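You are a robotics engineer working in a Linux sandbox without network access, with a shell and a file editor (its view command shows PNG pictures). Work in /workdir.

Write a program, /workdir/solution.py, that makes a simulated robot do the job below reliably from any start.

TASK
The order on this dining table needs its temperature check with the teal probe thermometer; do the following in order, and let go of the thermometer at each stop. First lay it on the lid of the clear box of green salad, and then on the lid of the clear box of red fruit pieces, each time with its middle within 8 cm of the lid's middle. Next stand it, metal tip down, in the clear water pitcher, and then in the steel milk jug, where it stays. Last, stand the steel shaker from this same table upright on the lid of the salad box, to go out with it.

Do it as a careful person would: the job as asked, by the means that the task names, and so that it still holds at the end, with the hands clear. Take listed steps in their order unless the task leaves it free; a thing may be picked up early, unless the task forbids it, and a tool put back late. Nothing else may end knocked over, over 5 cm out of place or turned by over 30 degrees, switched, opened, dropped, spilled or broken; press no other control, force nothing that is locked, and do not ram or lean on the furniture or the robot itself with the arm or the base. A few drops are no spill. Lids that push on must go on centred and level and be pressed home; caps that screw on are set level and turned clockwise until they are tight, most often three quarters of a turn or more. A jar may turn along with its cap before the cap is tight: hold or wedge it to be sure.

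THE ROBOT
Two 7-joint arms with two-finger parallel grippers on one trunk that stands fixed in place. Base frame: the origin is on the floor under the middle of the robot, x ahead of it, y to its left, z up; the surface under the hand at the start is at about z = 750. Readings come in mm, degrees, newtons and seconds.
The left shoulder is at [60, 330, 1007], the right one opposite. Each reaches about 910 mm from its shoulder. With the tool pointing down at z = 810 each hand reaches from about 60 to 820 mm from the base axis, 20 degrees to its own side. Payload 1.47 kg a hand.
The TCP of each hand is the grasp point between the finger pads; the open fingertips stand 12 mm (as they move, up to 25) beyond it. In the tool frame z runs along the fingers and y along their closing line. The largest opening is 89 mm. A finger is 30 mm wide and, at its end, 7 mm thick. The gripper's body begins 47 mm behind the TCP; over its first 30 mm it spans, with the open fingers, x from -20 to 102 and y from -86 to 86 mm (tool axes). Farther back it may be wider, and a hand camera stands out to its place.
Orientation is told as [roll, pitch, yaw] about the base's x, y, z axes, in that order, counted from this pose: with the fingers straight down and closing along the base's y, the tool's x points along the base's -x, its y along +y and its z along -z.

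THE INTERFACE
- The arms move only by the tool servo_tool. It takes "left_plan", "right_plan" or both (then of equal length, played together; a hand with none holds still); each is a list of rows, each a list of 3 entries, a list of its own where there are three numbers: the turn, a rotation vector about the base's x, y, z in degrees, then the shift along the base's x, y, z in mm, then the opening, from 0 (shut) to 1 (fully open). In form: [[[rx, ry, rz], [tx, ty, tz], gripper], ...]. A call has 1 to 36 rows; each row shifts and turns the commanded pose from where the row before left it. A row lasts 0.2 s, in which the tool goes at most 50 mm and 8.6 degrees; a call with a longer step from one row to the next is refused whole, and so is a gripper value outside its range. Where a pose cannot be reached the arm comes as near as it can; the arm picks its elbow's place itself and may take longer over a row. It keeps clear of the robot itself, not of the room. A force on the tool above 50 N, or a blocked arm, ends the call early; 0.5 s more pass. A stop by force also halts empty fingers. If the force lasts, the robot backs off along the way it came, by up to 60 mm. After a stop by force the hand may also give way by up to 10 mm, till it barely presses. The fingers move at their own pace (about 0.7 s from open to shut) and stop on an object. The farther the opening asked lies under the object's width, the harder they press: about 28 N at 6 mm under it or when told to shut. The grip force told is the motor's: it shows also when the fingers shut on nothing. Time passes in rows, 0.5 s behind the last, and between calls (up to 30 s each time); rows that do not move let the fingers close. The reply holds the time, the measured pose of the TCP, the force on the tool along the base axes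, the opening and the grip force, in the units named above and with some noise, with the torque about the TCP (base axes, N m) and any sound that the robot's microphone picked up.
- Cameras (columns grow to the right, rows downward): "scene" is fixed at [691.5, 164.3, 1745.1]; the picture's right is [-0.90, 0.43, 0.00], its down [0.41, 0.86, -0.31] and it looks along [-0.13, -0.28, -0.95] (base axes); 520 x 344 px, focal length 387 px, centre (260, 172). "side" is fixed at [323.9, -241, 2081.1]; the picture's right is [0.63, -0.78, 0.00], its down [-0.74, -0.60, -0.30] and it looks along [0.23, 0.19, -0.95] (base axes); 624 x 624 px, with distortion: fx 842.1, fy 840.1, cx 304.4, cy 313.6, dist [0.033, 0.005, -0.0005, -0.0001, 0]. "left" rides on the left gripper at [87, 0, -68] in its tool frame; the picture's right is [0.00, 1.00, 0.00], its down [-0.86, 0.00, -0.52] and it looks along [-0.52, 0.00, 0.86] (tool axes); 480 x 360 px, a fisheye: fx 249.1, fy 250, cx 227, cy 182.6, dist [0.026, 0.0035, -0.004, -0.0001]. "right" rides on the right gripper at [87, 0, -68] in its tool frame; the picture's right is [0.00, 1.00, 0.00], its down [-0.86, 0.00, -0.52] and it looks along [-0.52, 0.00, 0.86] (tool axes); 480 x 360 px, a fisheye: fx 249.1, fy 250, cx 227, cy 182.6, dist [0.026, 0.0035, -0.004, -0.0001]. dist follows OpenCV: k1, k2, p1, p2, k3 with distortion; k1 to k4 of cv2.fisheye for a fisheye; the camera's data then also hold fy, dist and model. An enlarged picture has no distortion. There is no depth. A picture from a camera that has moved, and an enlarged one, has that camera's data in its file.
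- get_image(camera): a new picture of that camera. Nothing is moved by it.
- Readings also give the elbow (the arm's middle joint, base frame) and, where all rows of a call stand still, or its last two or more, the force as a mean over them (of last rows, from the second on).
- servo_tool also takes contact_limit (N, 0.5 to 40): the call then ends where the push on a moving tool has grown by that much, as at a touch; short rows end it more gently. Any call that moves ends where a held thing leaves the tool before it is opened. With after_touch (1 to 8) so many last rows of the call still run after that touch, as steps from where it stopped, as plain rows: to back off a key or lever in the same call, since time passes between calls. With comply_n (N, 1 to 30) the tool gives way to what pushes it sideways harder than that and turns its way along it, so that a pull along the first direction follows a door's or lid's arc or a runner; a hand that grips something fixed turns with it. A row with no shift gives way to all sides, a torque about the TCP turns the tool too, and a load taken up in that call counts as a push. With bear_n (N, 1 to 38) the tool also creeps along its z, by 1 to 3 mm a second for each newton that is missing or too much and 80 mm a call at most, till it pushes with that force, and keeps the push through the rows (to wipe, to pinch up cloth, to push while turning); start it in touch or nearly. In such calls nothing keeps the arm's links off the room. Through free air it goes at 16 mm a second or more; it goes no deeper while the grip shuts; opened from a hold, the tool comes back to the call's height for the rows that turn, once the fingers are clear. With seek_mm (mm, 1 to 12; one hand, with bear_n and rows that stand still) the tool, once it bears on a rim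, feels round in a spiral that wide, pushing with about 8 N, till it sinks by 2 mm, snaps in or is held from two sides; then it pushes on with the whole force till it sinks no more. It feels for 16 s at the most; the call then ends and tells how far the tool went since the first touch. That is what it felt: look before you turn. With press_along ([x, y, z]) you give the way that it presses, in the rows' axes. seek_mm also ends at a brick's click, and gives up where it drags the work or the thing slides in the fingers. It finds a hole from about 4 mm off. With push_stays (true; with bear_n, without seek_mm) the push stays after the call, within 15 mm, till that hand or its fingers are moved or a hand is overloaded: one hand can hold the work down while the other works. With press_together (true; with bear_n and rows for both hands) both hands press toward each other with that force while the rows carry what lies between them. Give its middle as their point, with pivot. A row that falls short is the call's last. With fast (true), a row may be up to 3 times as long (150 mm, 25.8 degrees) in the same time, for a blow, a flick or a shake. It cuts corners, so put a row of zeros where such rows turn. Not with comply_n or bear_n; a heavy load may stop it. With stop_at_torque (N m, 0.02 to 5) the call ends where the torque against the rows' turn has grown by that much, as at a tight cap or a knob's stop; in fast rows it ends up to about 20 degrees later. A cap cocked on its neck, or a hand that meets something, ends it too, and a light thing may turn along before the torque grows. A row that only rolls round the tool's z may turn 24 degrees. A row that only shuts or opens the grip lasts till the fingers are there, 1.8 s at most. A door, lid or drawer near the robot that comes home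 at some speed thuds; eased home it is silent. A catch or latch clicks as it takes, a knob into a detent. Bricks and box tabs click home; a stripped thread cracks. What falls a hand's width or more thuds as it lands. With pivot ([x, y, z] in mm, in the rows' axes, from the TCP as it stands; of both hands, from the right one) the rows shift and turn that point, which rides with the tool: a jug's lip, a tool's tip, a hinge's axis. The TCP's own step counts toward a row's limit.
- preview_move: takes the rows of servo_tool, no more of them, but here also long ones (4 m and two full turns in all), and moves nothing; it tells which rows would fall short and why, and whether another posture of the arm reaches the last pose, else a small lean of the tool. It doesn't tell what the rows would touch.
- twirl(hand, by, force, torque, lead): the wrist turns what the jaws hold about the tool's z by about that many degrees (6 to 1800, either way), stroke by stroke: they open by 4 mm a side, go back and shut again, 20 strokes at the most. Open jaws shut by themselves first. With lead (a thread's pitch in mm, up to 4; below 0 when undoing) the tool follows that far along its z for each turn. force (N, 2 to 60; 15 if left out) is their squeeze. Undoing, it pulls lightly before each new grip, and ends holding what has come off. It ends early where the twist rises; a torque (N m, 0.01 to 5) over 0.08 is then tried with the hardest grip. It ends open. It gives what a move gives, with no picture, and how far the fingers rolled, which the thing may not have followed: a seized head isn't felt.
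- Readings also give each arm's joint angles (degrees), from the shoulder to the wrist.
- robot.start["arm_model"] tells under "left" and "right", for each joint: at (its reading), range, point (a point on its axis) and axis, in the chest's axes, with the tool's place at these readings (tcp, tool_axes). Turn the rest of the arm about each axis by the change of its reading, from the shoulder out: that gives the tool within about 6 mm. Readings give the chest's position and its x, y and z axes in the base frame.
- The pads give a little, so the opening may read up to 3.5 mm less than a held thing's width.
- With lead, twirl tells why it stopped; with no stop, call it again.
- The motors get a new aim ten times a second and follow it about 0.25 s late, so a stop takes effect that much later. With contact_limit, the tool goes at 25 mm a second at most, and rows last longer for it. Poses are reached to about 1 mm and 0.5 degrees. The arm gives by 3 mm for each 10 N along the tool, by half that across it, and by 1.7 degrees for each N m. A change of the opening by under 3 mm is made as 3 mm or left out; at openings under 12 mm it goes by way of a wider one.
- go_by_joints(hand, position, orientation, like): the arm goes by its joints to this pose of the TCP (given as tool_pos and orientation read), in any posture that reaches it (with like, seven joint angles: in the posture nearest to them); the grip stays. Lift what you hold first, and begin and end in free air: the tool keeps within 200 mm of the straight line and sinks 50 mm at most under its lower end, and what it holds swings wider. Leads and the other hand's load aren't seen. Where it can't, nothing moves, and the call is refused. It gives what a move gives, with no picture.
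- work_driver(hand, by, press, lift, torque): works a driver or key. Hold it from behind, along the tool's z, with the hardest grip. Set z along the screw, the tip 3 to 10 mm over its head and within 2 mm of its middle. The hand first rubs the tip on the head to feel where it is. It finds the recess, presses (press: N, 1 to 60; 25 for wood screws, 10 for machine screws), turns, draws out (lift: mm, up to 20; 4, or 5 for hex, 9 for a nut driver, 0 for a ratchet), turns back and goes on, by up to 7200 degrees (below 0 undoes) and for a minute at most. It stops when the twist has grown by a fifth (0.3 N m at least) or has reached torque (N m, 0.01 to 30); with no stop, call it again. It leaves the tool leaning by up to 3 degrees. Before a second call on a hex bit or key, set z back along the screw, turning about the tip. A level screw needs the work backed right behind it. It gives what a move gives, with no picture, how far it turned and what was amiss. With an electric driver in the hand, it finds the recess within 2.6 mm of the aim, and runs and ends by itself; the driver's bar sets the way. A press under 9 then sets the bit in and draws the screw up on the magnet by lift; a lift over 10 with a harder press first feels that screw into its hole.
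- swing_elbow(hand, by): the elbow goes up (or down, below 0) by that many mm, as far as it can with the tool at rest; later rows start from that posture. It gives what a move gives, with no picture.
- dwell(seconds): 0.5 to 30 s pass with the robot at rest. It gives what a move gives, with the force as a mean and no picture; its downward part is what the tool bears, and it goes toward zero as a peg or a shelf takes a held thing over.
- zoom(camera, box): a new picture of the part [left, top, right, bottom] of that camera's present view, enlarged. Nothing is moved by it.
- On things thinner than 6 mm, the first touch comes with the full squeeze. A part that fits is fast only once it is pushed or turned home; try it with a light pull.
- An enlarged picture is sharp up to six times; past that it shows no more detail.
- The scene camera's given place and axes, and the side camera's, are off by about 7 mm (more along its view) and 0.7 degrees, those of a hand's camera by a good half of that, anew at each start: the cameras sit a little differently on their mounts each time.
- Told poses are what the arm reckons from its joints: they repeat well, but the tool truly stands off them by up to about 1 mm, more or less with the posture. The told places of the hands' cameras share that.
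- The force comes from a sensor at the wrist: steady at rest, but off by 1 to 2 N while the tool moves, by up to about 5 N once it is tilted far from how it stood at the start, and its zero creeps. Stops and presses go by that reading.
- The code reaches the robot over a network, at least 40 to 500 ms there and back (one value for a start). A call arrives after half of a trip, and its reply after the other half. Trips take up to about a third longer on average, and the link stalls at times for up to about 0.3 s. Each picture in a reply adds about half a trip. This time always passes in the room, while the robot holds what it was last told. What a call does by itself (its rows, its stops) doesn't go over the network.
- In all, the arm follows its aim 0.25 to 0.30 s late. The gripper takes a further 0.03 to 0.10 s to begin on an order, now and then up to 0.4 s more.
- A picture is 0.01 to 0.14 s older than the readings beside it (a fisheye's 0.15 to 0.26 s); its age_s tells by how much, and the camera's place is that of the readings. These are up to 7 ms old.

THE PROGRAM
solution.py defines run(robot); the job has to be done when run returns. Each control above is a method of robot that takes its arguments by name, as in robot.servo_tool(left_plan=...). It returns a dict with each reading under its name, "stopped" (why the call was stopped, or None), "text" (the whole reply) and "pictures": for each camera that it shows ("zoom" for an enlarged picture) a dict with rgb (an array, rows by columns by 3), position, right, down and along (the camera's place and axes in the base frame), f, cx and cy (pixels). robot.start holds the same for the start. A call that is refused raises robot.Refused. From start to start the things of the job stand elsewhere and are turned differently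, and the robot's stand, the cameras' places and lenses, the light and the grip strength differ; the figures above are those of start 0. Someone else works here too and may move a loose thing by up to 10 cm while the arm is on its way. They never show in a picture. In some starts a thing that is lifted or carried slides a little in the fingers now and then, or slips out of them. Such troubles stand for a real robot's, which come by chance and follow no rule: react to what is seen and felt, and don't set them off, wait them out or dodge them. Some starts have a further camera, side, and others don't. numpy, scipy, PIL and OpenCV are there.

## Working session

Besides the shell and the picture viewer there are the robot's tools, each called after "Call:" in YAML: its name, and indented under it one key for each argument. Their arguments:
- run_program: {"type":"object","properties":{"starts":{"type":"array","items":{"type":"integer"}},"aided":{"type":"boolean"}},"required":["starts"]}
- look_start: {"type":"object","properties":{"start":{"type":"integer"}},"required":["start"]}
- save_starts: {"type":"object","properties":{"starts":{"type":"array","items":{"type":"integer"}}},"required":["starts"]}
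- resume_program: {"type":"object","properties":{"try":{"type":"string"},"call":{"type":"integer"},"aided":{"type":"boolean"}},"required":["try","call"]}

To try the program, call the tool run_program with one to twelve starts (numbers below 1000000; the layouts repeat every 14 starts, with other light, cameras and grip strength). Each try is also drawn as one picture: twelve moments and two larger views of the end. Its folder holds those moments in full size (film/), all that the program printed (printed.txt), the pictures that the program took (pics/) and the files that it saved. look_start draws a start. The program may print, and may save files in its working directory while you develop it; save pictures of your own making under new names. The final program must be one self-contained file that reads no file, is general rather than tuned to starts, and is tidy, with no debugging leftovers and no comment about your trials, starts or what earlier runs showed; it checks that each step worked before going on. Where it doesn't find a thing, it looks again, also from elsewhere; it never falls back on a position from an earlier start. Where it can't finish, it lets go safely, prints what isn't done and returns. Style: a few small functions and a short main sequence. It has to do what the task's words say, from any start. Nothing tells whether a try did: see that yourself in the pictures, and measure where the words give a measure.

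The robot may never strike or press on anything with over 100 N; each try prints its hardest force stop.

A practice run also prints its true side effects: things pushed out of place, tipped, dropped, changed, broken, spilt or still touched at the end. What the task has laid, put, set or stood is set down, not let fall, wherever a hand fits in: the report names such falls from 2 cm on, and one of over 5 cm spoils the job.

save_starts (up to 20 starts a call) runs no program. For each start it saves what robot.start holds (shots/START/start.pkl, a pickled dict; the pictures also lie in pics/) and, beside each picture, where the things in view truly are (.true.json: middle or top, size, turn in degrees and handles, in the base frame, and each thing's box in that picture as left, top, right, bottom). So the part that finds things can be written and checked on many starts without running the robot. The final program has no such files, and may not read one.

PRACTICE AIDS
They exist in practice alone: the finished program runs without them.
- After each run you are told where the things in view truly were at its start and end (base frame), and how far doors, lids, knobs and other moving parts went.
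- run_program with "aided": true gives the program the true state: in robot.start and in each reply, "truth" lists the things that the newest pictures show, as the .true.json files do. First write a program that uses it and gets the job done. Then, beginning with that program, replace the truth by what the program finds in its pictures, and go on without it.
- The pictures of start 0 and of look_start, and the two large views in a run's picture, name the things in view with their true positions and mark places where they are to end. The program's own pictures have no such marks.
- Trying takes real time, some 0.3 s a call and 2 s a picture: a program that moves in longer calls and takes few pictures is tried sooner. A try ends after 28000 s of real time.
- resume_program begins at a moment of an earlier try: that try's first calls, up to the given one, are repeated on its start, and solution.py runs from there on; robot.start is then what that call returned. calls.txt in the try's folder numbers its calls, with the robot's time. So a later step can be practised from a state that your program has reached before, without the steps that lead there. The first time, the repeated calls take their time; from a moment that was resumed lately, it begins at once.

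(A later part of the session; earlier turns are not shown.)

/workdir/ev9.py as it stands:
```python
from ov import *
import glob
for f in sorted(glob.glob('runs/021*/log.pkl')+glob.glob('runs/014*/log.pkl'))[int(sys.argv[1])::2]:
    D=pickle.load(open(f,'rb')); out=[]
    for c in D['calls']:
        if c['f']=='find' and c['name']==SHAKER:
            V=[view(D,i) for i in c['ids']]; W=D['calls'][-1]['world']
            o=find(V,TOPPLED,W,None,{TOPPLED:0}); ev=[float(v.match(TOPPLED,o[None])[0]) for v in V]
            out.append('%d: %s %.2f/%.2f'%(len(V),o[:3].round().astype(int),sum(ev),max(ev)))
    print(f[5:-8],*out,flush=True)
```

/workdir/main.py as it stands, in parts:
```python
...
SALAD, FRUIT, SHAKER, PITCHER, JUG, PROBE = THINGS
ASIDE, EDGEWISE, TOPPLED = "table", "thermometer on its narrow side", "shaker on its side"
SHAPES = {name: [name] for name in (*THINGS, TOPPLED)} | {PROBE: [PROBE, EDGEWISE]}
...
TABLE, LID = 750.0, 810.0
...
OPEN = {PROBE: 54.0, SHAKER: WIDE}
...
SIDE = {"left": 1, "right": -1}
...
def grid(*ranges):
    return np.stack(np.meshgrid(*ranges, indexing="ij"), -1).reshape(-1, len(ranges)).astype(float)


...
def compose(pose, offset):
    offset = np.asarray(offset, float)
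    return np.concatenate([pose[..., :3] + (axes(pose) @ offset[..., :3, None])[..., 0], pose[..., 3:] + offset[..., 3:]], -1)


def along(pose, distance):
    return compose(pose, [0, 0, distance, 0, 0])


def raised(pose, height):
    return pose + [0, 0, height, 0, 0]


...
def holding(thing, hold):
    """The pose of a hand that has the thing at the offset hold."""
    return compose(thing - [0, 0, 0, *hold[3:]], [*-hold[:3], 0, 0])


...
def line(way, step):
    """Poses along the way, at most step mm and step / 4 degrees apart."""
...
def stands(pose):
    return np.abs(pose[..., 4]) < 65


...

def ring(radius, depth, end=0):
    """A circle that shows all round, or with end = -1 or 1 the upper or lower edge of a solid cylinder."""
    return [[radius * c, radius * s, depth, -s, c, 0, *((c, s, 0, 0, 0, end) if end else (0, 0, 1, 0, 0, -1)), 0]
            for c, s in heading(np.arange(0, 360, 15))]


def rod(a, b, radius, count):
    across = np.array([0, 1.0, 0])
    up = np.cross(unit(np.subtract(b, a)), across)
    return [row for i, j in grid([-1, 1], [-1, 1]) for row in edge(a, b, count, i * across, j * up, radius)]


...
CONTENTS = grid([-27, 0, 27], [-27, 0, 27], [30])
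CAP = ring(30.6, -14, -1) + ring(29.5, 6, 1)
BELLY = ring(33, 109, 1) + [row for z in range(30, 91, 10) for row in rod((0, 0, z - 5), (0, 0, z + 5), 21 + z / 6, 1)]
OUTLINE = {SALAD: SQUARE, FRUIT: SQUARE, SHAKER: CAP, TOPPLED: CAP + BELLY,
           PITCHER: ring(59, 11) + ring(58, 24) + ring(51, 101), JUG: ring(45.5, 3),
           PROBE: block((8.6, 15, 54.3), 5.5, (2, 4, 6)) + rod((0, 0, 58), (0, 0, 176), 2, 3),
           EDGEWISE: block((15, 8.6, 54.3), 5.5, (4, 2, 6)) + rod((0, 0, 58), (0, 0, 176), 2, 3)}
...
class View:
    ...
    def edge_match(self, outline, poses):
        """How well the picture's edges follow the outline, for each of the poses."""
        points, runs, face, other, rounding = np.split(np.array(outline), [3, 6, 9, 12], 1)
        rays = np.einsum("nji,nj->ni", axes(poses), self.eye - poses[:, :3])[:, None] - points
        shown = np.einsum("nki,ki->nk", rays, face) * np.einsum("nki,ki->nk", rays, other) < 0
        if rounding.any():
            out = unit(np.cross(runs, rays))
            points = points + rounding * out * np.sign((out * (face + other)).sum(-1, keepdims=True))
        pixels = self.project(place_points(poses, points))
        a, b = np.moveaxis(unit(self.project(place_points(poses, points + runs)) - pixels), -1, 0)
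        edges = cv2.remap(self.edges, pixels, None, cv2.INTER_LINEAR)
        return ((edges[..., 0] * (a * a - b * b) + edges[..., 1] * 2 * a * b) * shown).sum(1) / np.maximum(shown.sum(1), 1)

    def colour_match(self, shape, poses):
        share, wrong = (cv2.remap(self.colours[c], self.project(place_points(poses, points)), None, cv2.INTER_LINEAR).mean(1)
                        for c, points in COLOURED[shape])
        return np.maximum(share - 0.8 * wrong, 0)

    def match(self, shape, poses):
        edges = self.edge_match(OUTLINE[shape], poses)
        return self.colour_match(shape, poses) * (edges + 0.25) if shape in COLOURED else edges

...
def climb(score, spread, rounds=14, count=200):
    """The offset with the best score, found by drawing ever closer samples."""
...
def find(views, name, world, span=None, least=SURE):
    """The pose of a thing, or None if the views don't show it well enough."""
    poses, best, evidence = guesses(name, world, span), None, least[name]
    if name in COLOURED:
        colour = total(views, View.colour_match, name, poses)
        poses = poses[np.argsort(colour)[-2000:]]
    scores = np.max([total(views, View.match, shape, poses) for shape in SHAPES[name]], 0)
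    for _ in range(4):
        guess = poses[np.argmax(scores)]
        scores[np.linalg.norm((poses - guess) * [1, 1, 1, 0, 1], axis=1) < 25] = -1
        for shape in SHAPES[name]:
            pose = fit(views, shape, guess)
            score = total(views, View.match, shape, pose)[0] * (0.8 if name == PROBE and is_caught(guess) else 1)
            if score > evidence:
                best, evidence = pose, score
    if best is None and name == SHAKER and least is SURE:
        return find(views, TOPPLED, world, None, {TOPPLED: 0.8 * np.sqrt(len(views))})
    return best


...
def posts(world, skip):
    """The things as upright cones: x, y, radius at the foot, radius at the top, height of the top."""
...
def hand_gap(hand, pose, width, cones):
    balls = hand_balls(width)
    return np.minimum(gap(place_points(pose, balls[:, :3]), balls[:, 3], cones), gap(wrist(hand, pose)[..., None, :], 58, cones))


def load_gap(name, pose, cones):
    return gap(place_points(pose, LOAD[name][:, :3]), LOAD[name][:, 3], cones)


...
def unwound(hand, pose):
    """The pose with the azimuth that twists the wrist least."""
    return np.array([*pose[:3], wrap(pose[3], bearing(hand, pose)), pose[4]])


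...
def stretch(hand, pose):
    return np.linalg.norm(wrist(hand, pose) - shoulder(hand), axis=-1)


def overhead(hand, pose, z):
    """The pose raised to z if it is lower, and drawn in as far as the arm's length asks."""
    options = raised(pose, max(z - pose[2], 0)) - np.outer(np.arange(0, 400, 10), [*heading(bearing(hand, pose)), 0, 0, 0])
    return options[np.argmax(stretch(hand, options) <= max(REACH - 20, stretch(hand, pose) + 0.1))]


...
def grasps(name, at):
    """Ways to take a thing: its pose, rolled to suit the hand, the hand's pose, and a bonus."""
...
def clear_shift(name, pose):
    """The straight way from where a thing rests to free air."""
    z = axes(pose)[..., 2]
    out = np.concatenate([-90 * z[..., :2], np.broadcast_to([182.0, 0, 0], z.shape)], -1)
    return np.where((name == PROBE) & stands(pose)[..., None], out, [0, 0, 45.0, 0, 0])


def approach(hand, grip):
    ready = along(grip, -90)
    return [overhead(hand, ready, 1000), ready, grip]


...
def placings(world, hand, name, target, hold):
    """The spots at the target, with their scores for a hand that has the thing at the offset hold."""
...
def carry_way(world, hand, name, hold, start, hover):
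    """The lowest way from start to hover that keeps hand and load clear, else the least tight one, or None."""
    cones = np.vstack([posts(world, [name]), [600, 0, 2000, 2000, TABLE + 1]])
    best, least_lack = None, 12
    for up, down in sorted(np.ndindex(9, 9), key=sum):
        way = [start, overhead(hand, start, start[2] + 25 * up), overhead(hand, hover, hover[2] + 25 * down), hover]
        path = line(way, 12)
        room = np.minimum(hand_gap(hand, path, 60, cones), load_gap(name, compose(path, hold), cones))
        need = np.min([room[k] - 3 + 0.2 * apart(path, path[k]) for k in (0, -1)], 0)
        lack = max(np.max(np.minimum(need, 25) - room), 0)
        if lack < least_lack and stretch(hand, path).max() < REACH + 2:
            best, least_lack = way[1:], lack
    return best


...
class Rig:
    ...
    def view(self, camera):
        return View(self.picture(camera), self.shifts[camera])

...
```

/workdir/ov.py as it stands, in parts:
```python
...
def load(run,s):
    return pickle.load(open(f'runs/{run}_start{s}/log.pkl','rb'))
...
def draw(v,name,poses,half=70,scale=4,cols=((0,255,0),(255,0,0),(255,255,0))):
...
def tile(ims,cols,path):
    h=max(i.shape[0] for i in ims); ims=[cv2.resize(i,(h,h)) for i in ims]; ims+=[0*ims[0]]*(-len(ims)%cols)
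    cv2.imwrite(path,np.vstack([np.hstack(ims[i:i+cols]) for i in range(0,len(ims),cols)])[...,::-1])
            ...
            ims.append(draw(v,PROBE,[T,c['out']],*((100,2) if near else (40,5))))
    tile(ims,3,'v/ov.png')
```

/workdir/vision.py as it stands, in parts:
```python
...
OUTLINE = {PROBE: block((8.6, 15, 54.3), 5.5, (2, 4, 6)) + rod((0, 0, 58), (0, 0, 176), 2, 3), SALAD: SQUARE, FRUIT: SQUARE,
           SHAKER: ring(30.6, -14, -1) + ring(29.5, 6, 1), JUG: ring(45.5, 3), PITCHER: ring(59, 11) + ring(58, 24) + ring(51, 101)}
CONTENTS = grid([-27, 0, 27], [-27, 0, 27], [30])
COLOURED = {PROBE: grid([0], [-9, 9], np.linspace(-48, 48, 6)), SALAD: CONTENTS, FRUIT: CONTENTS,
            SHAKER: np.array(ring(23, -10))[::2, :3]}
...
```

View /workdir/runs/022_start74/film.png

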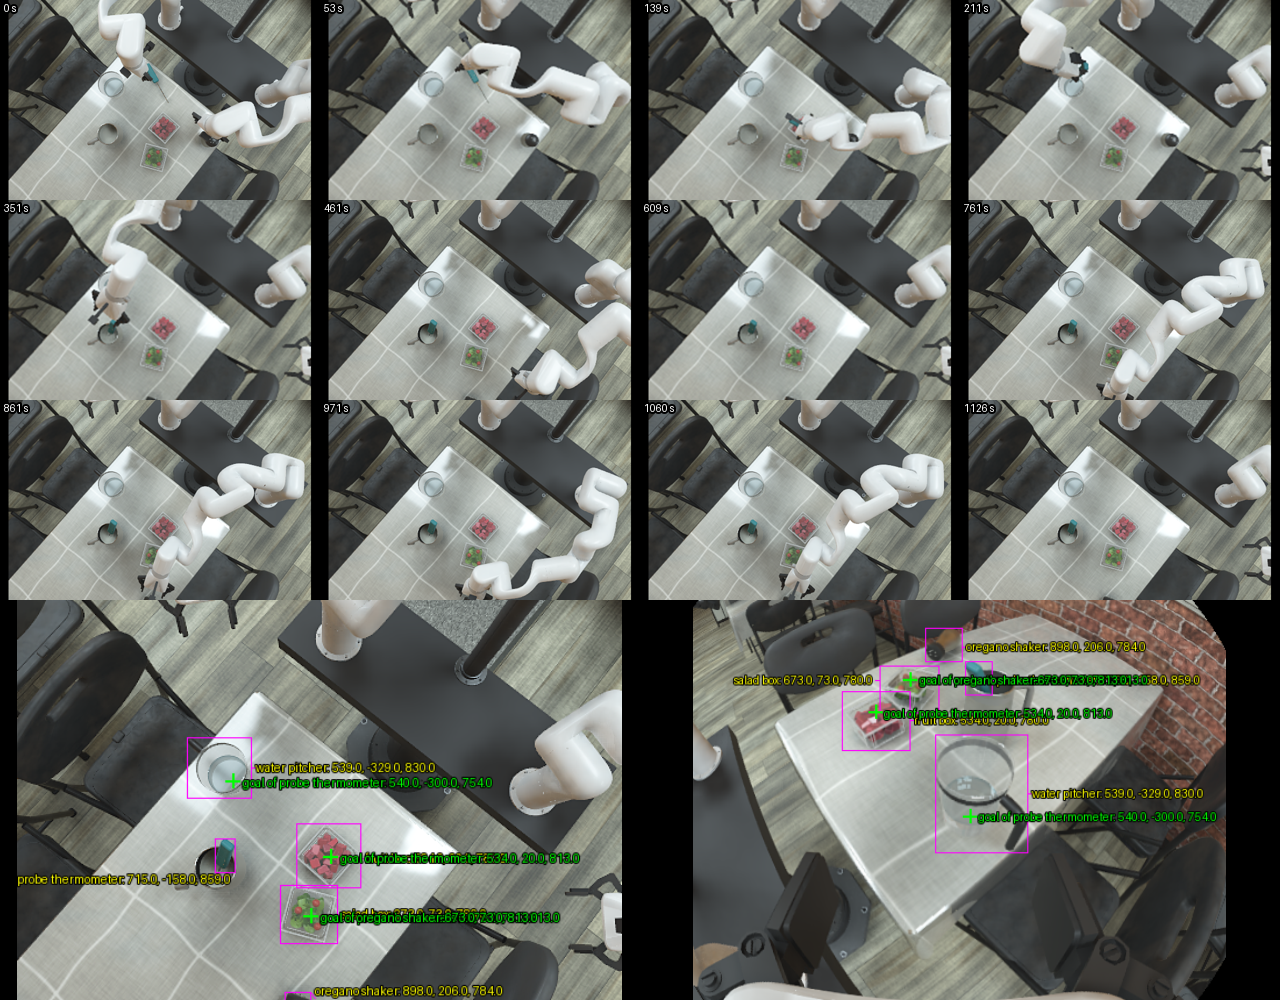

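```bash
cd /workdir && python3 - <<'E'
from ov import *
D=load('022',74)
W=next(c for c in D['calls'] if c['f']=='find' and c['ids'][0]==7)['world']
hand='left'; hold=np.array([0,0,0,0,-60.]); start=np.array([846.4,201.4,827,-156.3,-30])
goals,scores=placings(W,hand,SHAKER,SALAD,hold)
cones = np.vstack([posts(W, [SHAKER]), [600, 0, 2000, 2000, TABLE + 1]])
for k in np.argsort(-scores)[:6]:
    end=unwound(hand,holding(goals[k],hold)); hover=raised(end,45); print(end.round(),scores[k].round())
    for up,down in [(0,0),(2,0),(4,0),(4,2),(6,2)]:
        way = [start, overhead(hand, start, start[2] + 25 * up), overhead(hand, hover, hover[2] + 25 * down), hover]; path=line(way,12)
        print('  ',up,down,hand_gap(hand,path,60,cones).min().round(),load_gap(SHAKER,compose(path,hold),cones).min().round(),stretch(hand,path).max().round(), stretch(hand,start).round())
D=load('023',46)
W=[c for c in D['calls'] if c['f']=='find'][-1]['world']; print({k:v.round() for k,v in W.items()})
cones=posts(W,[SHAKER])
for hand in SIDE:
    for thing,grip,b in grasps(SHAKER,W[SHAKER]):
        grip=unwound(hand,grip); way = line(approach(hand, grip) + [grip + clear_shift(SHAKER, thing)], 30)
        print(hand,grip.round(),hand_gap(hand,way,OPEN[SHAKER],cones).min().round(),hand_gap(hand,grip,OPEN[SHAKER],cones).round(),stretch(hand,way).max().round())
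E
```

```text
[678.  70. 919. -20.  60.] 50.0
   0 0 30.0 2.0 685.0 627.0
   2 0 30.0 17.0 684.0 627.0
   4 0 30.0 31.0 692.0 627.0
   4 2 30.0 34.0 696.0 627.0
   6 2 30.0 34.0 700.0 627.0
[678.  70. 919. -30.  60.] 50.0
   0 0 30.0 2.0 684.0 627.0
   2 0 30.0 17.0 684.0 627.0
   4 0 30.0 31.0 692.0 627.0
   4 2 30.0 34.0 696.0 627.0
   6 2 30.0 34.0 700.0 627.0
[678.  70. 919. -10.  60.] 50.0
   0 0 30.0 1.0 685.0 627.0
   2 0 30.0 16.0 685.0 627.0
   4 0 30.0 31.0 693.0 627.0
   4 2 30.0 34.0 697.0 627.0
   6 2 30.0 34.0 701.0 627.0
[678.  70. 919. -40.  60.] 49.0
   0 0 30.0 3.0 684.0 627.0
   2 0 30.0 17.0 684.0 627.0
   4 0 30.0 31.0 691.0 627.0
   4 2 30.0 34.0 696.0 627.0
   6 2 30.0 34.0 700.0 627.0
[678.  70. 919.  -0.  60.] 49.0
   0 0 30.0 -0.0 686.0 627.0
   2 0 30.0 16.0 686.0 627.0
   4 0 30.0 31.0 694.0 627.0
   4 2 30.0 34.0 698.0 627.0
   6 2 30.0 34.0 701.0 627.0
[678.  70. 919. -50.  60.] 49.0
   0 0 30.0 4.0 684.0 627.0
   2 0 30.0 18.0 684.0 627.0
   4 0 30.0 31.0 692.0 627.0
   4 2 30.0 34.0 696.0 627.0
   6 2 30.0 34.0 700.0 627.0
{'salad box': array([680.,  79., 810.,  26.,   0.]), 'fruit box': array([533.,  21., 810.,  -3.,   0.]), 'shaker': array([ 622., -146.,  782.,   53.,   90.]), 'water pitcher': array([ 538., -302.,  910.,  272.,    0.]), 'milk jug': array([ 723., -161.,  900.,  338.,    0.]), 'thermometer': array([ 685., -157.,  913.,    3.,   28.])}
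left [ 622. -146.  782.   53.  -30.] -48.0 -42.0 675.0
left [ 622. -146.  782.   53.  -15.] -34.0 -29.0 669.0
left [ 622. -146.  782.   53.    0.] -25.0 -25.0 670.0
left [ 622. -146.  782.   53.   15.] -14.0 -14.0 678.0
left [ 622. -146.  782.   53.   30.] -27.0 -14.0 693.0
left [ 622. -146.  782.   53.   45.] -48.0 -39.0 713.0
left [ 622. -146.  782.   53.   60.] -74.0 -74.0 737.0
left [ 622. -146.  782. -127.  -30.] -45.0 -17.0 693.0
left [ 622. -146.  782. -127.  -15.] -26.0 -14.0 678.0
left [ 622. -146.  782. -127.    0.] -25.0 -25.0 670.0
left [ 622. -146.  782. -127.   15.] -34.0 -29.0 669.0
left [ 622. -146.  782. -127.   30.] -48.0 -42.0 675.0
left [ 622. -146.  782. -127.   45.] -51.0 -51.0 688.0
left [ 622. -146.  782. -127.   60.] -52.0 -52.0 707.0
right [ 622. -146.  782.   53.  -30.] -48.0 -42.0 675.0
right [ 622. -146.  782.   53.  -15.] -34.0 -29.0 613.0
right [ 622. -146.  782.   53.    0.] -25.0 -25.0 568.0
right [ 622. -146.  782.   53.   15.] -14.0 -14.0 497.0
right [ 622. -146.  782.   53.   30.] -27.0 -14.0 431.0
right [ 622. -146.  782.   53.   45.] -48.0 -39.0 400.0
right [ 622. -146.  782.   53.   60.] -74.0 -74.0 389.0
right [ 622. -146.  782. -127.  -30.] -45.0 -17.0 431.0
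right [ 622. -146.  782. -127.  -15.] -26.0 -14.0 497.0
right [ 622. -146.  782. -127.    0.] -25.0 -25.0 568.0
right [ 622. -146.  782. -127.   15.] -34.0 -29.0 613.0
right [ 622. -146.  782. -127.   30.] -48.0 -42.0 675.0
right [ 622. -146.  782. -127.   45.] -51.0 -51.0 743.0
right [ 622. -146.  782. -127.   60.] -52.0 -52.0 802.0
```

```bash
cd /workdir && python3 - <<'E'
s = open('main.py').read()
def rep(a, b, n=1):
    global s
    assert s.count(a) == n, (s.count(a), a)
    s = s.replace(a, b)
rep('''    for up, down in sorted(np.ndindex(9, 9), key=sum):
        way = [start, overhead(hand, start, start[2] + 25 * up), overhead(hand, hover, hover[2] + 25 * down), hover]
''', '''    for unturned, up, down in sorted(grid([0, 0.7], range(0, 201, 25), range(0, 201, 25)), key=lambda k: (k[0], sum(k))):
        first, last = overhead(hand, start, start[2] + up), overhead(hand, hover, hover[2] + down)
        way = [start, first, first + unturned * (last - first) * [1, 1, 1, 0, 0], last, hover]
''')
rep('''    for shape in SHAPES[name]:
        offset = climb(''', '''    for shape in SHAPES[TOPPLED if name == SHAKER and not stands(at) else name]:
        offset = climb(''')
open('main.py','w').write(s)
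E
python3 - <<'E'
from ov import *
D=load('022',74); ims=[]
for c in D['calls']:
    if c['f']=='still':
        v=view(D,c['ids'][0]); at=c['at']
        for shape in (SHAKER,TOPPLED):
            offset = climb(lambda d: v.edge_match(OUTLINE[shape], compose(at, d)), [2, 2, 2, 0, 0]); now = compose(at, offset)[None]
            print(c['ids'],shape,offset.round(1),v.edge_match(OUTLINE[shape], now).round(2),v.colour_match(shape, now).round(2))
        ims.append(draw(v,TOPPLED,[now[0]],160,1))
tile(ims,5,'v/ov.png')
E
```

```text
[10] shaker [ 1.4 -0.4  1.3  0.   0. ] [1.56] [0.77]
[10] shaker on its side [ 1.4 -0.4  1.3  0.   0. ] [0.96] [0.33]
[30] shaker [-2.5 -2.4 -0.4  0.   0. ] [0.54] [0.48]
[30] shaker on its side [-2.1 -2.7 -0.   0.   0. ] [0.47] [0.42]
[37] shaker [-8.1 -2.3 -4.7  0.   0. ] [0.45] [0.52]
[37] shaker on its side [ 3.4 -0.8  0.1  0.   0. ] [0.59] [0.5]
[58] shaker [ 1.5 -0.2  1.2  0.   0. ] [1.64] [0.78]
[58] shaker on its side [ 1.4 -0.2  1.2  0.   0. ] [1.03] [0.33]
[65] shaker [-0.7 -6.1  1.8  0.   0. ] [0.27] [0.42]
[65] shaker on its side [-5.6 -8.5 -1.4  0.   0. ] [0.47] [0.41]
[79] shaker [-4.  -1.1 -1.9  0.   0. ] [0.41] [0.37]
[79] shaker on its side [ 3.7 -1.2  1.4  0.   0. ] [0.56] [0.38]
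[100] shaker [ 1.6 -0.3  0.9  0.   0. ] [1.68] [0.79]
[100] shaker on its side [ 1.6 -0.3  0.9  0.   0. ] [1.11] [0.29]
[113] shaker [-0.3 -1.6 -2.4  0.   0. ] [0.34] [0.35]
[113] shaker on its side [ 3.4 -0.5 -1.   0.   0. ] [0.52] [0.52]
```

View /workdir/v/ov.png

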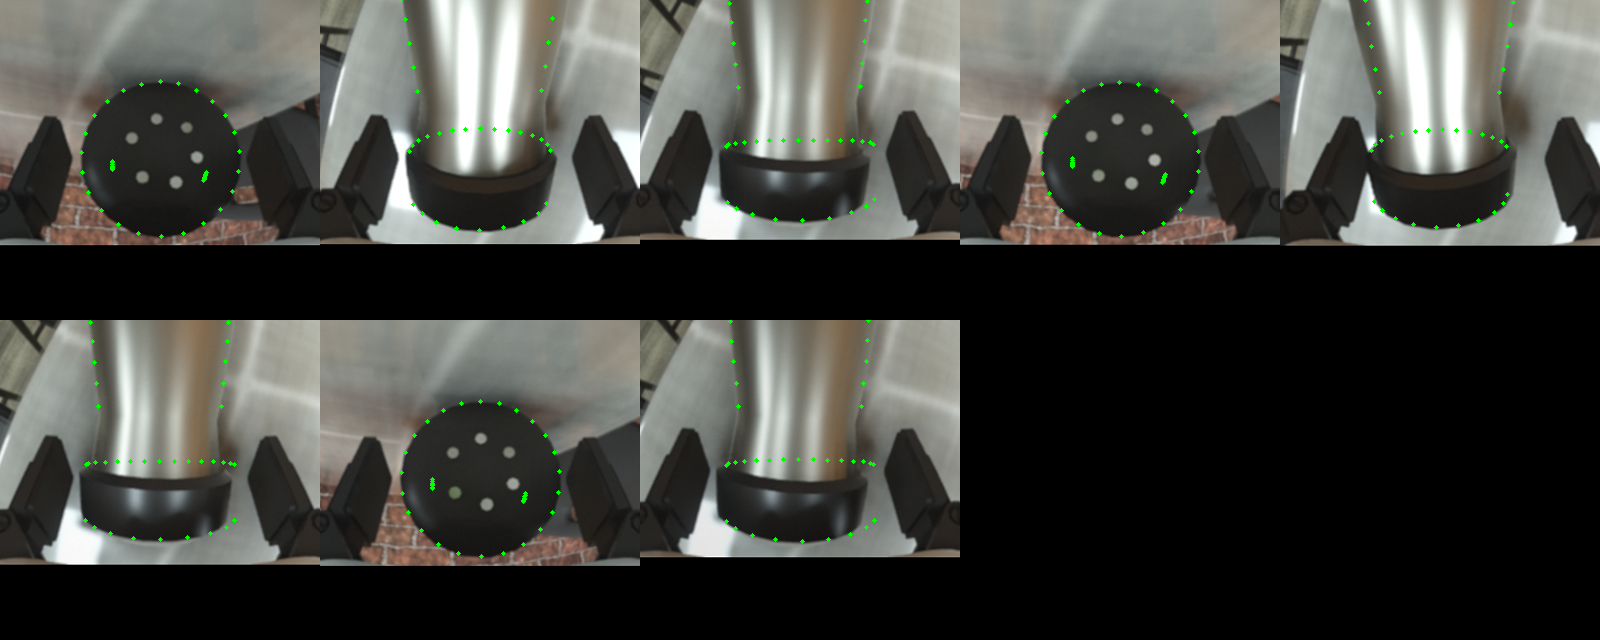

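```bash
cd /workdir && python3 - <<'E'
s = open('main.py').read()
def rep(a, b, n=1):
    global s
    assert s.count(a) == n, (s.count(a), a)
    s = s.replace(a, b)
rep('''CAP = ring(30.6, -14, -1) + ring(29.5, 6, 1)
''', '')
rep('''SHAKER: CAP, TOPPLED: CAP + BELLY,
''', '''SHAKER: ring(30.6, -14, -1) + ring(29.5, 6, 1),
           TOPPLED: ring(30.6, -14, -1) + ring(27, 6) + rod((0, 0, -14), (0, 0, 6), 30, 4) + BELLY,
''')
open('main.py','w').write(s)
E
python3 - <<'E'
from ov import *
D=load('022',74); ims=[]
for c in D['calls']:
    if c['f']=='still':
        v=view(D,c['ids'][0]); at=c['at']
        for shape in (TOPPLED,):
            offset = climb(lambda d: v.edge_match(OUTLINE[shape], compose(at, d)), [2, 2, 2, 0, 0]); now = compose(at, offset)[None]
            print(c['ids'],shape,offset.round(1),v.edge_match(OUTLINE[shape], now).round(2),v.colour_match(shape, now).round(2))
    if c['f']=='find' and c['name']==SHAKER and len(c['ids'])==3:
        V=[view(D,i) for i in c['ids']]; o=find(V,TOPPLED,c['world'],None,{TOPPLED:0}); T=D['log'][c['ids'][-1]]['true'][SHAKER]
        print('   ',c['ids'],o.round(1),(along(o,44)-T)[:2].round(1),[round(float(v.match(TOPPLED,o[None])[0]),2) for v in V])
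E
export OMP_NUM_THREADS=1 OPENBLAS_NUM_THREADS=1; (python3 ev9.py 0 & python3 ev9.py 1; wait) | sed 's/\[[^]]*\]//g'
```

```text
    [7, 8, 9] [842.1 188.7 782.   54.9  90. ] [-21.6   6.7] [0.46, 0.68, 0.35]
[10] shaker on its side [ 1.4 -0.3  1.3  0.   0. ] [0.54] [0.34]
    [11, 12, 13] [843.2 190.4 782.   51.8  90. ] [-21.6  13. ] [0.4, 0.67, 0.38]
    [14, 15, 16] [844.8 189.3 782.   28.8  90. ] [-8.7 -1.5] [0.0, 0.63, 0.28]
    [17, 18, 19] [845.1 189.4 782.   29.4  90. ] [-8.6 -0.9] [0.0, 0.62, 0.28]
    [27, 28, 29] [848.  197.1 782.   19.1  90. ] [-2.4 -0.5] [0.83, 0.55, 0.09]
[30] shaker on its side [-4.2 -2.7 -1.7  0.   0. ] [0.46] [0.42]
    [31, 32, 33] [848.3 197.1 782.   19.4  90. ] [-2.2 -0.4] [0.82, 0.54, 0.11]
    [34, 35, 36] [841.4 189.2 782.   45.   90. ] [-19.5   8.4] [0.31, 0.74, 0.31]
[37] shaker on its side [-2.3 -1.3 -2.5  0.   0. ] [0.51] [0.71]
    [38, 39, 40] [848.4 197.5 782.   18.9  90. ] [-2.  -0.2] [0.84, 0.54, 0.08]
    [55, 56, 57] [845.1 184.3 782.   57.2  90. ] [-23.1   9.2] [0.51, 0.68, 0.31]
[58] shaker on its side [ 1.5 -0.3  1.2  0.   0. ] [0.59] [0.33]
    [59, 60, 61] [853.1 194.  782.   19.9  90. ] [-0.5 -1. ] [1.03, 0.63, 0.09]
    [62, 63, 64] [851.4 193.8 782.   20.4  90. ] [-2.4 -0.8] [0.84, 0.55, 0.09]
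[65] shaker on its side [-6.3 -8.5 -2.1  0.   0. ] [0.45] [0.42]
    [66, 67, 68] [851.7 193.2 782.   20.7  90. ] [-2.1 -1.2] [0.82, 0.5, 0.11]
    [76, 77, 78] [845.9 181.1 782.   59.1  90. ] [-26.5   8.9] [0.21, 0.76, 0.31]
[79] shaker on its side [-4.4 -2.4 -1.7  0.   0. ] [0.52] [0.61]
    [80, 81, 82] [849.8 185.6 782.   37.7  90. ] [-10.4   2.5] [0.38, 0.62, 0.32]
    [97, 98, 99] [847.7 183.  782.   51.1  90. ] [-19.7   7.2] [0.42, 0.7, 0.33]
[100] shaker on its side [ 1.6 -0.4  0.9  0.   0. ] [0.63] [0.29]
    [101, 102, 103] [855.8 189.3 782.   20.2  90. ] [-0.9 -1.5] [0.92, 0.58, 0.08]
    [104, 105, 106] [849.8 181.2 782.   51.   90. ] [-20.6   9.4] [0.15, 0.77, 0.31]
    [107, 108, 109] [849.8 181.1 782.   51.   90. ] [-20.5   9.2] [0.14, 0.75, 0.31]
    [110, 111, 112] [855.2 190.7 782.   20.2  90. ] [-1.5 -0.2] [0.89, 0.6, 0.06]
[113] shaker on its side [-4.4 -1.5 -4.2  0.   0. ] [0.48] [0.71]
    [114, 115, 116] [855.1 190.1 782.   20.4  90. ] [-1.7 -0.6] [0.86, 0.59, 0.07]
014_start57 6:  1.36/0.52 3:  0.96/0.67 3:  1.00/0.63 3:  1.12/0.65
014_start55 6:  1.33/0.54 3:  0.91/0.68 3:  0.98/0.84 3:  1.06/0.61
014_start59 6:  1.43/0.36 3:  1.09/0.52 3:  1.00/0.86 3:  0.97/0.49
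014_start58 6:  1.25/0.54 3:  1.26/0.52 3:  1.08/0.57 3:  1.06/0.95
014_start61 6:  1.45/0.50 3:  0.96/0.60 3:  1.02/0.89 3:  1.05/0.61
014_start60 6:  1.42/0.37 3:  0.96/0.57 3:  0.92/0.64 3:  1.16/0.48
014_start63 6:  1.40/0.90 3:  1.21/0.59 3:  1.03/0.49 3:  0.98/0.46
014_start62 6:  1.34/0.44 3:  1.11/0.66 3:  1.13/0.62 3:  0.93/0.63
014_start64 6:  1.39/0.32 3:  1.21/0.66 3:  1.44/0.97 3:  0.90/0.61
014_start65 6:  1.30/0.49 3:  1.04/0.53 3:  0.99/0.61 3:  0.93/0.40
014_start67 6:  1.38/0.60 3:  1.04/0.54 3:  1.09/0.48 3:  0.94/0.34
014_start66 6:  1.46/0.75 3:  1.19/0.75 3:  1.01/0.45 3:  0.85/0.53
021_start69 6:  1.34/0.48 3:  1.13/0.67 3:  1.07/0.67 3:  1.20/0.67
021_start68 6:  1.41/0.46 3:  0.95/0.77 3:  0.97/0.62 3:  0.97/0.77
021_start70 6:  1.30/0.32 3:  0.79/0.54 3:  0.92/0.55 3:  1.17/0.63
021_start71 6:  1.45/0.43 3:  1.21/0.65 3:  1.22/0.65 3:  1.25/0.64 3:  0.98/0.40 3:  1.36/0.65
021_start73 6:  1.43/0.36 3:  1.10/0.40 3:  0.87/0.52 3:  1.03/0.46
021_start72 6:  1.45/0.85 3:  1.00/0.54 3:  1.02/0.55 3:  0.88/0.79 3:  1.00/0.58 3:  0.92/0.80
021_start75 6:  1.38/0.39 3:  0.98/0.40 3:  1.20/0.50 3:  0.98/0.53
021_start74 6:  1.43/0.42 3:  1.08/0.60 3:  1.86/1.08 6:  4.15/1.07 6:  4.05/1.11
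```

```bash
cd /workdir && python3 - <<'E'
s = open('main.py').read()
def rep(a, b, n=1):
    global s
    assert s.count(a) == n, (s.count(a), a)
    s = s.replace(a, b)
rep('''def ring(radius, depth, end=0):
    """A circle that shows all round, or with end = -1 or 1 the upper or lower edge of a solid cylinder."""
    return [[radius * c, radius * s, depth, -s, c, 0, *((c, s, 0, 0, 0, end) if end else (0, 0, 1, 0, 0, -1)), 0]
''', '''def ring(radius, depth, end=None):
    """A circle that shows all round, or one on a solid cylinder: its upper edge (end = -1) or a line on its side (0)."""
    return [[radius * c, radius * s, depth, -s, c, 0, *((0, 0, 1, 0, 0, -1) if end is None else (c, s, 0, 0, 0, end)), 0]
''')
rep('''shown = np.einsum("nki,ki->nk", rays, face) * np.einsum("nki,ki->nk", rays, other) < 0''',
    '''shown = (np.einsum("nki,ki->nk", rays, face) > 0) != (np.einsum("nki,ki->nk", rays, other) > 0)''')
rep('''SHAKER: ring(30.6, -14, -1) + ring(29.5, 6, 1),
           TOPPLED: ring(30.6, -14, -1) + ring(27, 6) + rod((0, 0, -14), (0, 0, 6), 30, 4) + BELLY,
''', '''SHAKER: CAP, TOPPLED: CAP + BELLY,
''')
rep('''BELLY = ring(33, 109, 1) +''', '''CAP = ring(30.6, -14, -1) + ring(29.5, 6, 0)
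BELLY = ring(33, 109, 1) +''')
rep('its upper edge (end = -1) or a line on its side (0)', 'round its top (end = -1), its side (0) or its foot (1)')
open('main.py','w').write(s)
E
python3 - <<'E'
from ov import *
D=load('022',74); ims=[]
for c in D['calls']:
    if c['f']=='still':
        v=view(D,c['ids'][0]); at=c['at']
        for shape in (TOPPLED,):
            offset = climb(lambda d: v.edge_match(OUTLINE[shape], compose(at, d)), [2, 2, 2, 0, 0]); now = compose(at, offset)[None]
            print(c['ids'],shape,offset.round(1),v.edge_match(OUTLINE[shape], now).round(2),v.colour_match(shape, now).round(2))
    if c['f']=='find' and c['name']==SHAKER and len(c['ids'])==3:
        V=[view(D,i) for i in c['ids']]; o=find(V,TOPPLED,c['world'],None,{TOPPLED:0}); T=D['log'][c['ids'][-1]]['true'][SHAKER]
        print('   ',c['ids'],o.round(1),(along(o,44)-T)[:2].round(1),[round(float(v.match(TOPPLED,o[None])[0]),2) for v in V])
E
cat main.py dbg.py > solution.py; echo 'STEPS = STEPS[4:]' >> solution.py
```

```text
    [7, 8, 9] [840.5 190.1 782.   54.1  90. ] [-22.6   7.7] [0.41, 0.49, 0.46]
[10] shaker on its side [ 1.4 -0.4  1.3  0.   0. ] [0.96] [0.33]
    [11, 12, 13] [849.6 196.9 782.   18.9  90. ] [-0.8 -0.9] [1.05, 0.51, 0.11]
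    [14, 15, 16] [681.9 302.4 782.   73.9  90. ] [-197.9  132.6] [0.46, 0.16, 0.35]
    [17, 18, 19] [673.4 299.  782.   93.7  90. ] [-221.5  130.9] [0.27, 0.11, 0.58]
    [27, 28, 29] [848.5 195.1 782.   20.7  90. ] [-2.4 -1.4] [0.79, 0.54, 0.1]
[30] shaker on its side [-0.3 -2.4  1.5  0.   0. ] [0.73] [0.36]
    [31, 32, 33] [849.2 191.4 782.   23.6  90. ] [-2.4 -3. ] [0.76, 0.55, 0.13]
    [34, 35, 36] [851.  195.4 782.   21.5  90. ] [-0.1 -0.5] [0.86, 0.65, 0.11]
[37] shaker on its side [ 3.5 -0.8 -0.1  0.   0. ] [0.83] [0.53]
    [38, 39, 40] [850.6 193.6 782.   22.5  90. ] [-0.8 -1.5] [0.85, 0.53, 0.11]
    [55, 56, 57] [849.4 196.9 782.   18.8  90. ] [-1.  -0.9] [1.09, 0.45, 0.11]
[58] shaker on its side [ 1.4 -0.2  1.2  0.   0. ] [1.03] [0.33]
    [59, 60, 61] [852.6 193.6 782.   19.8  90. ] [-1.  -1.4] [1.11, 0.59, 0.1]
    [62, 63, 64] [852.3 186.7 782.   16.4  90. ] [ -0.5 -10.9] [0.79, 0.6, 0.12]
[65] shaker on its side [-0.5 -9.2  2.4  0.   0. ] [0.77] [0.42]
    [66, 67, 68] [852.2 187.9 782.   15.9  90. ] [ -0.5 -10.1] [0.77, 0.48, 0.14]
    [76, 77, 78] [852.9 191.7 782.   21.9  90. ] [-1.3 -1.9] [0.88, 0.52, 0.11]
[79] shaker on its side [-2.7 -2.3 -1.   0.   0. ] [0.77] [0.64]
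    [80, 81, 82] [855.6 191.  782.   23.9  90. ] [ 0.8 -1.1] [0.85, 0.53, 0.09]
    [97, 98, 99] [852.7 193.5 782.   20.   90. ] [-1.  -1.5] [1.15, 0.49, 0.09]
[100] shaker on its side [ 1.6 -0.3  0.9  0.   0. ] [1.11] [0.29]
    [101, 102, 103] [855.1 189.3 782.   20.   90. ] [-1.5 -1.6] [1.17, 0.54, 0.09]
    [104, 105, 106] [852.9 188.4 782.   77.   90. ] [-35.2  25.3] [0.35, 0.59, 0.15]
    [107, 108, 109] [854.3 189.7 782.   20.5  90. ] [-2.5 -0.9] [0.84, 0.52, 0.1]
    [110, 111, 112] [857.5 188.3 782.   23.3  90. ] [-0.  -0.3] [0.86, 0.68, 0.08]
[113] shaker on its side [-2.6 -1.2 -3.5  0.   0. ] [0.76] [0.7]
    [114, 115, 116] [857.6 186.2 782.   24.5  90. ] [-0.4 -1.5] [0.84, 0.62, 0.12]
```

Call:
resume_program:
  try: "021_start74"
  call: 132
  aided: true

```text
start 74: the program ran to its end; ended at 1190 s after 353 calls; force stops 0; side effects: shaker tipped; picture: runs/024_start74/film.png
truly, at the start (base frame, mm): probe thermometer middle [378.0, -152.0, 760.0], turned -111.0 degrees; salad box middle [676.0, 75.0, 780.0], turned -155.0 degrees; fruit box middle [534.0, 20.0, 780.0], turned 88.0 degrees; water pitcher top [540.0, -300.0, 754.0], turned -100.0 degrees; oregano shaker middle [440.0, 230.0, 815.0], turned 0.0 degrees; water pitcher middle [540.0, -329.0, 830.0], turned 0.0 degrees; milk jug middle [750.0, -171.0, 825.0], turned 65.0 degrees
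truly, at the end (base frame, mm): probe thermometer middle [715.0, -158.0, 859.0], turned -177.0 degrees; salad box middle [673.0, 73.0, 780.0], turned -156.0 degrees; fruit box middle [534.0, 20.0, 780.0], turned 88.0 degrees; water pitcher top [540.0, -300.0, 754.0], turned -101.0 degrees; oregano shaker middle [602.0, -187.0, 784.0], turned -153.0 degrees; water pitcher middle [539.0, -329.0, 830.0], turned -1.0 degrees
Stopped: the shaker doesn't stay at the salad box. Not done: shaker to the salad box
```

```bash
cd /workdir && grep -vE "find (salad|fruit|water|milk|therm)" runs/024_start74/notes.txt | cut -c1-170 | uniq -w 22 | head -70
```

```text
    find shaker [0, 2, 4, 1, 3, 5] [748.4, -203.2, 859.0, 0.0, 0.0] ev [0.39, 0.5, 0.04, 0.0, 0.0, 0.0] err [-140.6, -421.2, 31.0, 0.0, -93.0] BAD (1.0s)
shaker -> salad box: None t=356 (0.3s)
shaker -> table: None t=356 (0.3s)
    find shaker [7, 9, 11, 8, 10, 12] [848.7, 198.9, 782.0, 22.5, 90.0] ev [0.0, 0.89, 1.14, 0.71, 0.76, 0.7] err [-40.3, -19.1, -46.0, 0.0, -3.0] BAD (4.1s)
shaker -> salad box: ('left', [848.7, 198.9, 782.0, -157.5, -30.0], [0.0, 0.0, 0.0, 0.0, -60.0]) t=429 (15.0s)
    find shaker [14, 15, 16] [846.3, 200.9, 782.0, 22.0, 90.0] ev [1.27, 0.61, 0.08] err [-42.7, -17.1, -46.0, 0.0, -3.0] BAD (1.9s)
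    still True [17] (0.1s)
  pick True width 63.5 (48.2s)
  carry None width 63.5 (3.2s)
  carry [848.7, 198.9, 782.0, -157.5, -90.0] width 63.5 (5.7s)
  lower True off [1.1, -0.1, -0.1, 0.2, 0.1] (13.2s)
    find shaker [18, 19, 20] [627.0, 295.1, 859.0, 0.0, 0.0] ev [0.0, 0.06, 0.86] err [-267.0, 83.1, 31.0, 0.0, -93.0] BAD (0.5s)
shaker -> salad box: ('left', [626.7, 295.1, 861.0, -0.0, 10.0], [-0.0, 0.0, 2.0, 0.0, -10.0]) t=515 (25.8s)
    find shaker [21, 22, 23] None (2.2s)
  pick False width 88.9 (16.3s)
    find shaker [24, 25, 26] None (2.0s)
    find shaker [27, 29, 31, 28, 30, 32] [853.8, 192.8, 782.0, 22.1, 90.0] ev [0.0, 0.9, 1.16, 0.46, 0.8, 0.79] err [-40.2, -19.2, -46.0, 0.0, -3.0] BAD (3.8s)
shaker -> salad box: None t=558 (0.0s)
shaker -> table: ('left', [853.8, 192.8, 782.0, 22.1, 30.0], [0.0, 0.0, 0.0, 0.0, 60.0]) t=584 (15.8s)
    find shaker [34, 35, 36] [851.4, 193.9, 782.0, 22.7, 90.0] ev [0.5, 0.63, 0.06] err [-42.6, -18.1, -46.0, 0.0, -3.0] BAD (1.8s)
    still True [37] (0.1s)
  pick True width 62.7 (47.0s)
  carry [577.5, -146.8, 782.0, 300.0, 90.0] width 62.7 (29.0s)
  lower True off [-1.4, 0.1, 0.4, -0.2, -0.1] (13.9s)
    find shaker [38, 39, 40] [579.6, -146.9, 782.0, 296.6, 90.0] ev [0.52, 0.79, 0.32] err [-20.4, 42.1, -46.0, 0.0, -3.0] BAD (1.9s)
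  placed False (0.0s)
    find shaker [41, 43, 45, 42, 44, 46] [529.4, -20.1, 859.0, 0.0, 0.0] ev [0.0, 0.14, 0.76, 0.35, 0.02, 0.0] err [-70.6, 168.9, 31.0, 0.0, -93.0] BAD (1.0s)
shaker -> salad box: ('left', [529.1, -19.9, 861.0, -30.0, 10.0], [-0.0, 0.0, 2.0, 0.0, -10.0]) t=687 (14.5s)
    find shaker [48, 49, 50] [581.0, -147.5, 782.0, 295.7, 90.0] ev [0.27, 0.67, 0.6] err [-19.0, 41.5, -46.0, 0.0, -3.0] BAD (1.8s)
  pick False width 88.9 (15.1s)
    find shaker [51, 52, 53] [581.0, -147.5, 782.0, 295.8, 90.0] ev [0.27, 0.65, 0.6] err [-19.0, 41.5, -46.0, 0.0, -3.0] BAD (1.9s)
shaker -> salad box: None t=692 (0.0s)
shaker -> table: ('left', [581.0, -147.5, 782.0, -64.2, 15.0], [0.0, 0.0, 0.0, 0.0, 75.0]) t=710 (18.1s)
    find shaker [54, 55, 56] [579.7, -147.6, 782.0, 296.0, 90.0] ev [0.89, 0.66, 0.0] err [-20.3, 41.4, -46.0, 0.0, -3.0] BAD (1.7s)
    still True [57] (0.1s)
  pick True width 62.7 (44.1s)
  carry [577.2, -146.8, 782.0, 300.0, 90.0] width 62.7 (5.8s)
  lower True off [0.8, -0.1, 0.0, 0.3, 0.1] (12.7s)
    find shaker [58, 59, 60] [578.6, -146.6, 782.0, 299.9, 90.0] ev [0.89, 0.73, 0.0] err [-22.4, 40.4, -46.0, 0.0, -3.0] BAD (1.9s)
  placed False (0.0s)
shaker -> salad box: None t=746 (0.0s)
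shaker -> table: ('left', [578.6, -146.6, 782.0, -60.1, 30.0], [0.0, 0.0, 0.0, 0.0, 60.0]) t=746 (6.7s)
    find shaker [61, 62, 63] [577.4, -146.6, 782.0, 301.0, 90.0] ev [0.6, 0.79, 0.33] err [-23.6, 40.4, -46.0, 0.0, -3.0] BAD (1.9s)
    still True [64] (0.1s)
  pick True width 62.7 (40.3s)
  carry [577.2, -146.8, 782.0, 300.0, 90.0] width 62.7 (5.7s)
  lower True off [-0.1, -0.3, -0.5, 0.4, 0.2] (14.8s)
    find shaker [65, 66, 67] [576.0, -148.3, 782.0, 300.3, 90.0] ev [0.62, 0.7, 0.3] err [-24.0, 40.7, -46.0, 0.0, -3.0] BAD (1.9s)
  placed False (0.0s)
shaker -> salad box: None t=785 (0.0s)
shaker -> table: ('right', [576.0, -148.3, 782.0, -59.7, 15.0], [0.0, 0.0, 0.0, 0.0, 75.0]) t=804 (34.9s)
    find shaker [68, 69, 70] [578.7, -147.7, 782.0, 297.7, 90.0] ev [0.95, 0.8, 0.0] err [-21.3, 41.3, -46.0, 0.0, -3.0] BAD (1.9s)
    still True [71] (0.1s)
  pick True width 63.1 (54.8s)
    move right short by [-4.3, -0.2, -8.9, 0.3, 0.4] stopped in row 4 (right hand): the held thing left the tool; the commanded pose is now the measured one 0.0 t 829.1
  carry None width 0.0 (8.2s)
    find shaker [72, 73, 74] [579.2, -133.6, 782.0, 296.3, 90.0] ev [1.16, 0.81, 0.0] err [-19.8, 40.4, -46.0, 0.0, -3.0] BAD (1.8s)
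    find shaker [75, 77, 79, 76, 78, 80] [538.2, -20.5, 859.0, 0.0, 0.0] ev [0.0, 0.06, 0.73, 0.35, 0.02, 0.0] err [-60.8, 153.5, 31.0, 0.0, -93.0] BAD (0.9s)
shaker -> salad box: ('left', [538.0, -20.2, 861.0, -45.0, 10.0], [-0.0, 0.0, 2.0, 0.0, -10.0]) t=894 (14.5s)
    find shaker [82, 83, 84] [580.3, -133.1, 782.0, 295.4, 90.0] ev [0.33, 0.77, 0.62] err [-18.7, 40.9, -46.0, 0.0, -3.0] BAD (1.7s)
  pick False width 88.9 (14.4s)
    find shaker [85, 86, 87] [580.4, -133.1, 782.0, 295.3, 90.0] ev [0.31, 0.76, 0.62] err [-18.6, 40.9, -46.0, 0.0, -3.0] BAD (1.8s)
shaker -> salad box: None t=898 (0.1s)
shaker -> table: ('left', [580.4, -133.1, 782.0, -64.7, 15.0], [0.0, 0.0, 0.0, 0.0, 75.0]) t=916 (19.3s)
    find shaker [88, 89, 90] [578.7, -132.7, 782.0, 296.9, 90.0] ev [1.02, 0.65, 0.0] err [-20.3, 41.3, -46.0, 0.0, -3.0] BAD (1.8s)
    still True [91] (0.1s)
  pick True width 62.7 (45.9s)
  carry [577.3, -146.8, 782.0, 300.0, 90.0] width 62.7 (6.4s)
  lower True off [0.2, 0.4, 0.7, 0.2, 0.1] (13.9s)
    find shaker [92, 93, 94] [581.2, -145.8, 782.0, 296.8, 90.0] ev [0.93, 0.65, 0.0] err [-19.8, 41.2, -46.0, 0.0, -3.0] BAD (1.9s)
```

```bash
cd /workdir && python3 - <<'E'
from ov import *
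D=load('022',74)
W=next(c for c in D['calls'] if c['f']=='find' and c['ids'][0]==7)['world']
hand='left'; hold=np.array([0,0,0,0,-60.]); start=np.array([846.4,201.4,827,-157.3,-30])
goals,scores=placings(W,hand,SHAKER,SALAD,hold)
cones = np.vstack([posts(W, [SHAKER]), [600, 0, 2000, 2000, TABLE + 1]])
for k in np.argsort(-scores)[:12:4]:
    end=unwound(hand,holding(goals[k],hold)); hover=raised(end,45); print(end.round(),scores[k].round())
    for f,m in ((0.7,0),(1,0),(1,1)):
      for up,down in [(0,0),(2,0),(4,0),(4,2)]:
        first,last=overhead(hand, start, start[2] + 25 * up), overhead(hand, hover, hover[2] + 25 * down)
        way = [start, first, first+f*(last-first)*[1,1,1-m,0,0], last, hover]; path=line(way,12)
        print('  ',f,m,up,down,hand_gap(hand,path,60,cones).min().round(),load_gap(SHAKER,compose(path,hold),cones).min().round(),stretch(hand,path).max().round(), stretch(hand,start).round())
E
```

```text
[678.  70. 919. -20.  60.] 50.0
   0.7 0 0 0 30.0 30.0 641.0 626.0
   0.7 0 2 0 30.0 32.0 642.0 626.0
   0.7 0 4 0 30.0 34.0 645.0 626.0
   0.7 0 4 2 30.0 34.0 659.0 626.0
   1 0 0 0 30.0 34.0 629.0 626.0
   1 0 2 0 30.0 34.0 629.0 626.0
   1 0 4 0 30.0 34.0 629.0 626.0
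   1 0 4 2 30.0 34.0 647.0 626.0
   1 1 0 0 -7.0 -19.0 626.0 626.0
   1 1 2 0 30.0 14.0 626.0 626.0
   1 1 4 0 30.0 31.0 626.0 626.0
   1 1 4 2 30.0 34.0 626.0 626.0
[678.  70. 919.  -0.  60.] 49.0
   0.7 0 0 0 30.0 30.0 642.0 626.0
   0.7 0 2 0 30.0 32.0 643.0 626.0
   0.7 0 4 0 30.0 34.0 646.0 626.0
   0.7 0 4 2 30.0 34.0 659.0 626.0
   1 0 0 0 30.0 34.0 629.0 626.0
   1 0 2 0 30.0 34.0 629.0 626.0
   1 0 4 0 30.0 34.0 629.0 626.0
   1 0 4 2 30.0 34.0 647.0 626.0
   1 1 0 0 -7.0 -19.0 626.0 626.0
   1 1 2 0 30.0 14.0 626.0 626.0
   1 1 4 0 30.0 31.0 626.0 626.0
   1 1 4 2 30.0 34.0 626.0 626.0
[678.  70. 919.  20.  60.] 47.0
   0.7 0 0 0 30.0 30.0 643.0 626.0
   0.7 0 2 0 30.0 32.0 644.0 626.0
   0.7 0 4 0 30.0 34.0 647.0 626.0
   0.7 0 4 2 30.0 34.0 660.0 626.0
   1 0 0 0 30.0 34.0 631.0 626.0
   1 0 2 0 30.0 34.0 631.0 626.0
   1 0 4 0 30.0 34.0 631.0 626.0
   1 0 4 2 30.0 34.0 649.0 626.0
   1 1 0 0 -7.0 -20.0 626.0 626.0
   1 1 2 0 30.0 14.0 626.0 626.0
   1 1 4 0 30.0 31.0 626.0 626.0
   1 1 4 2 30.0 34.0 627.0 626.0
```

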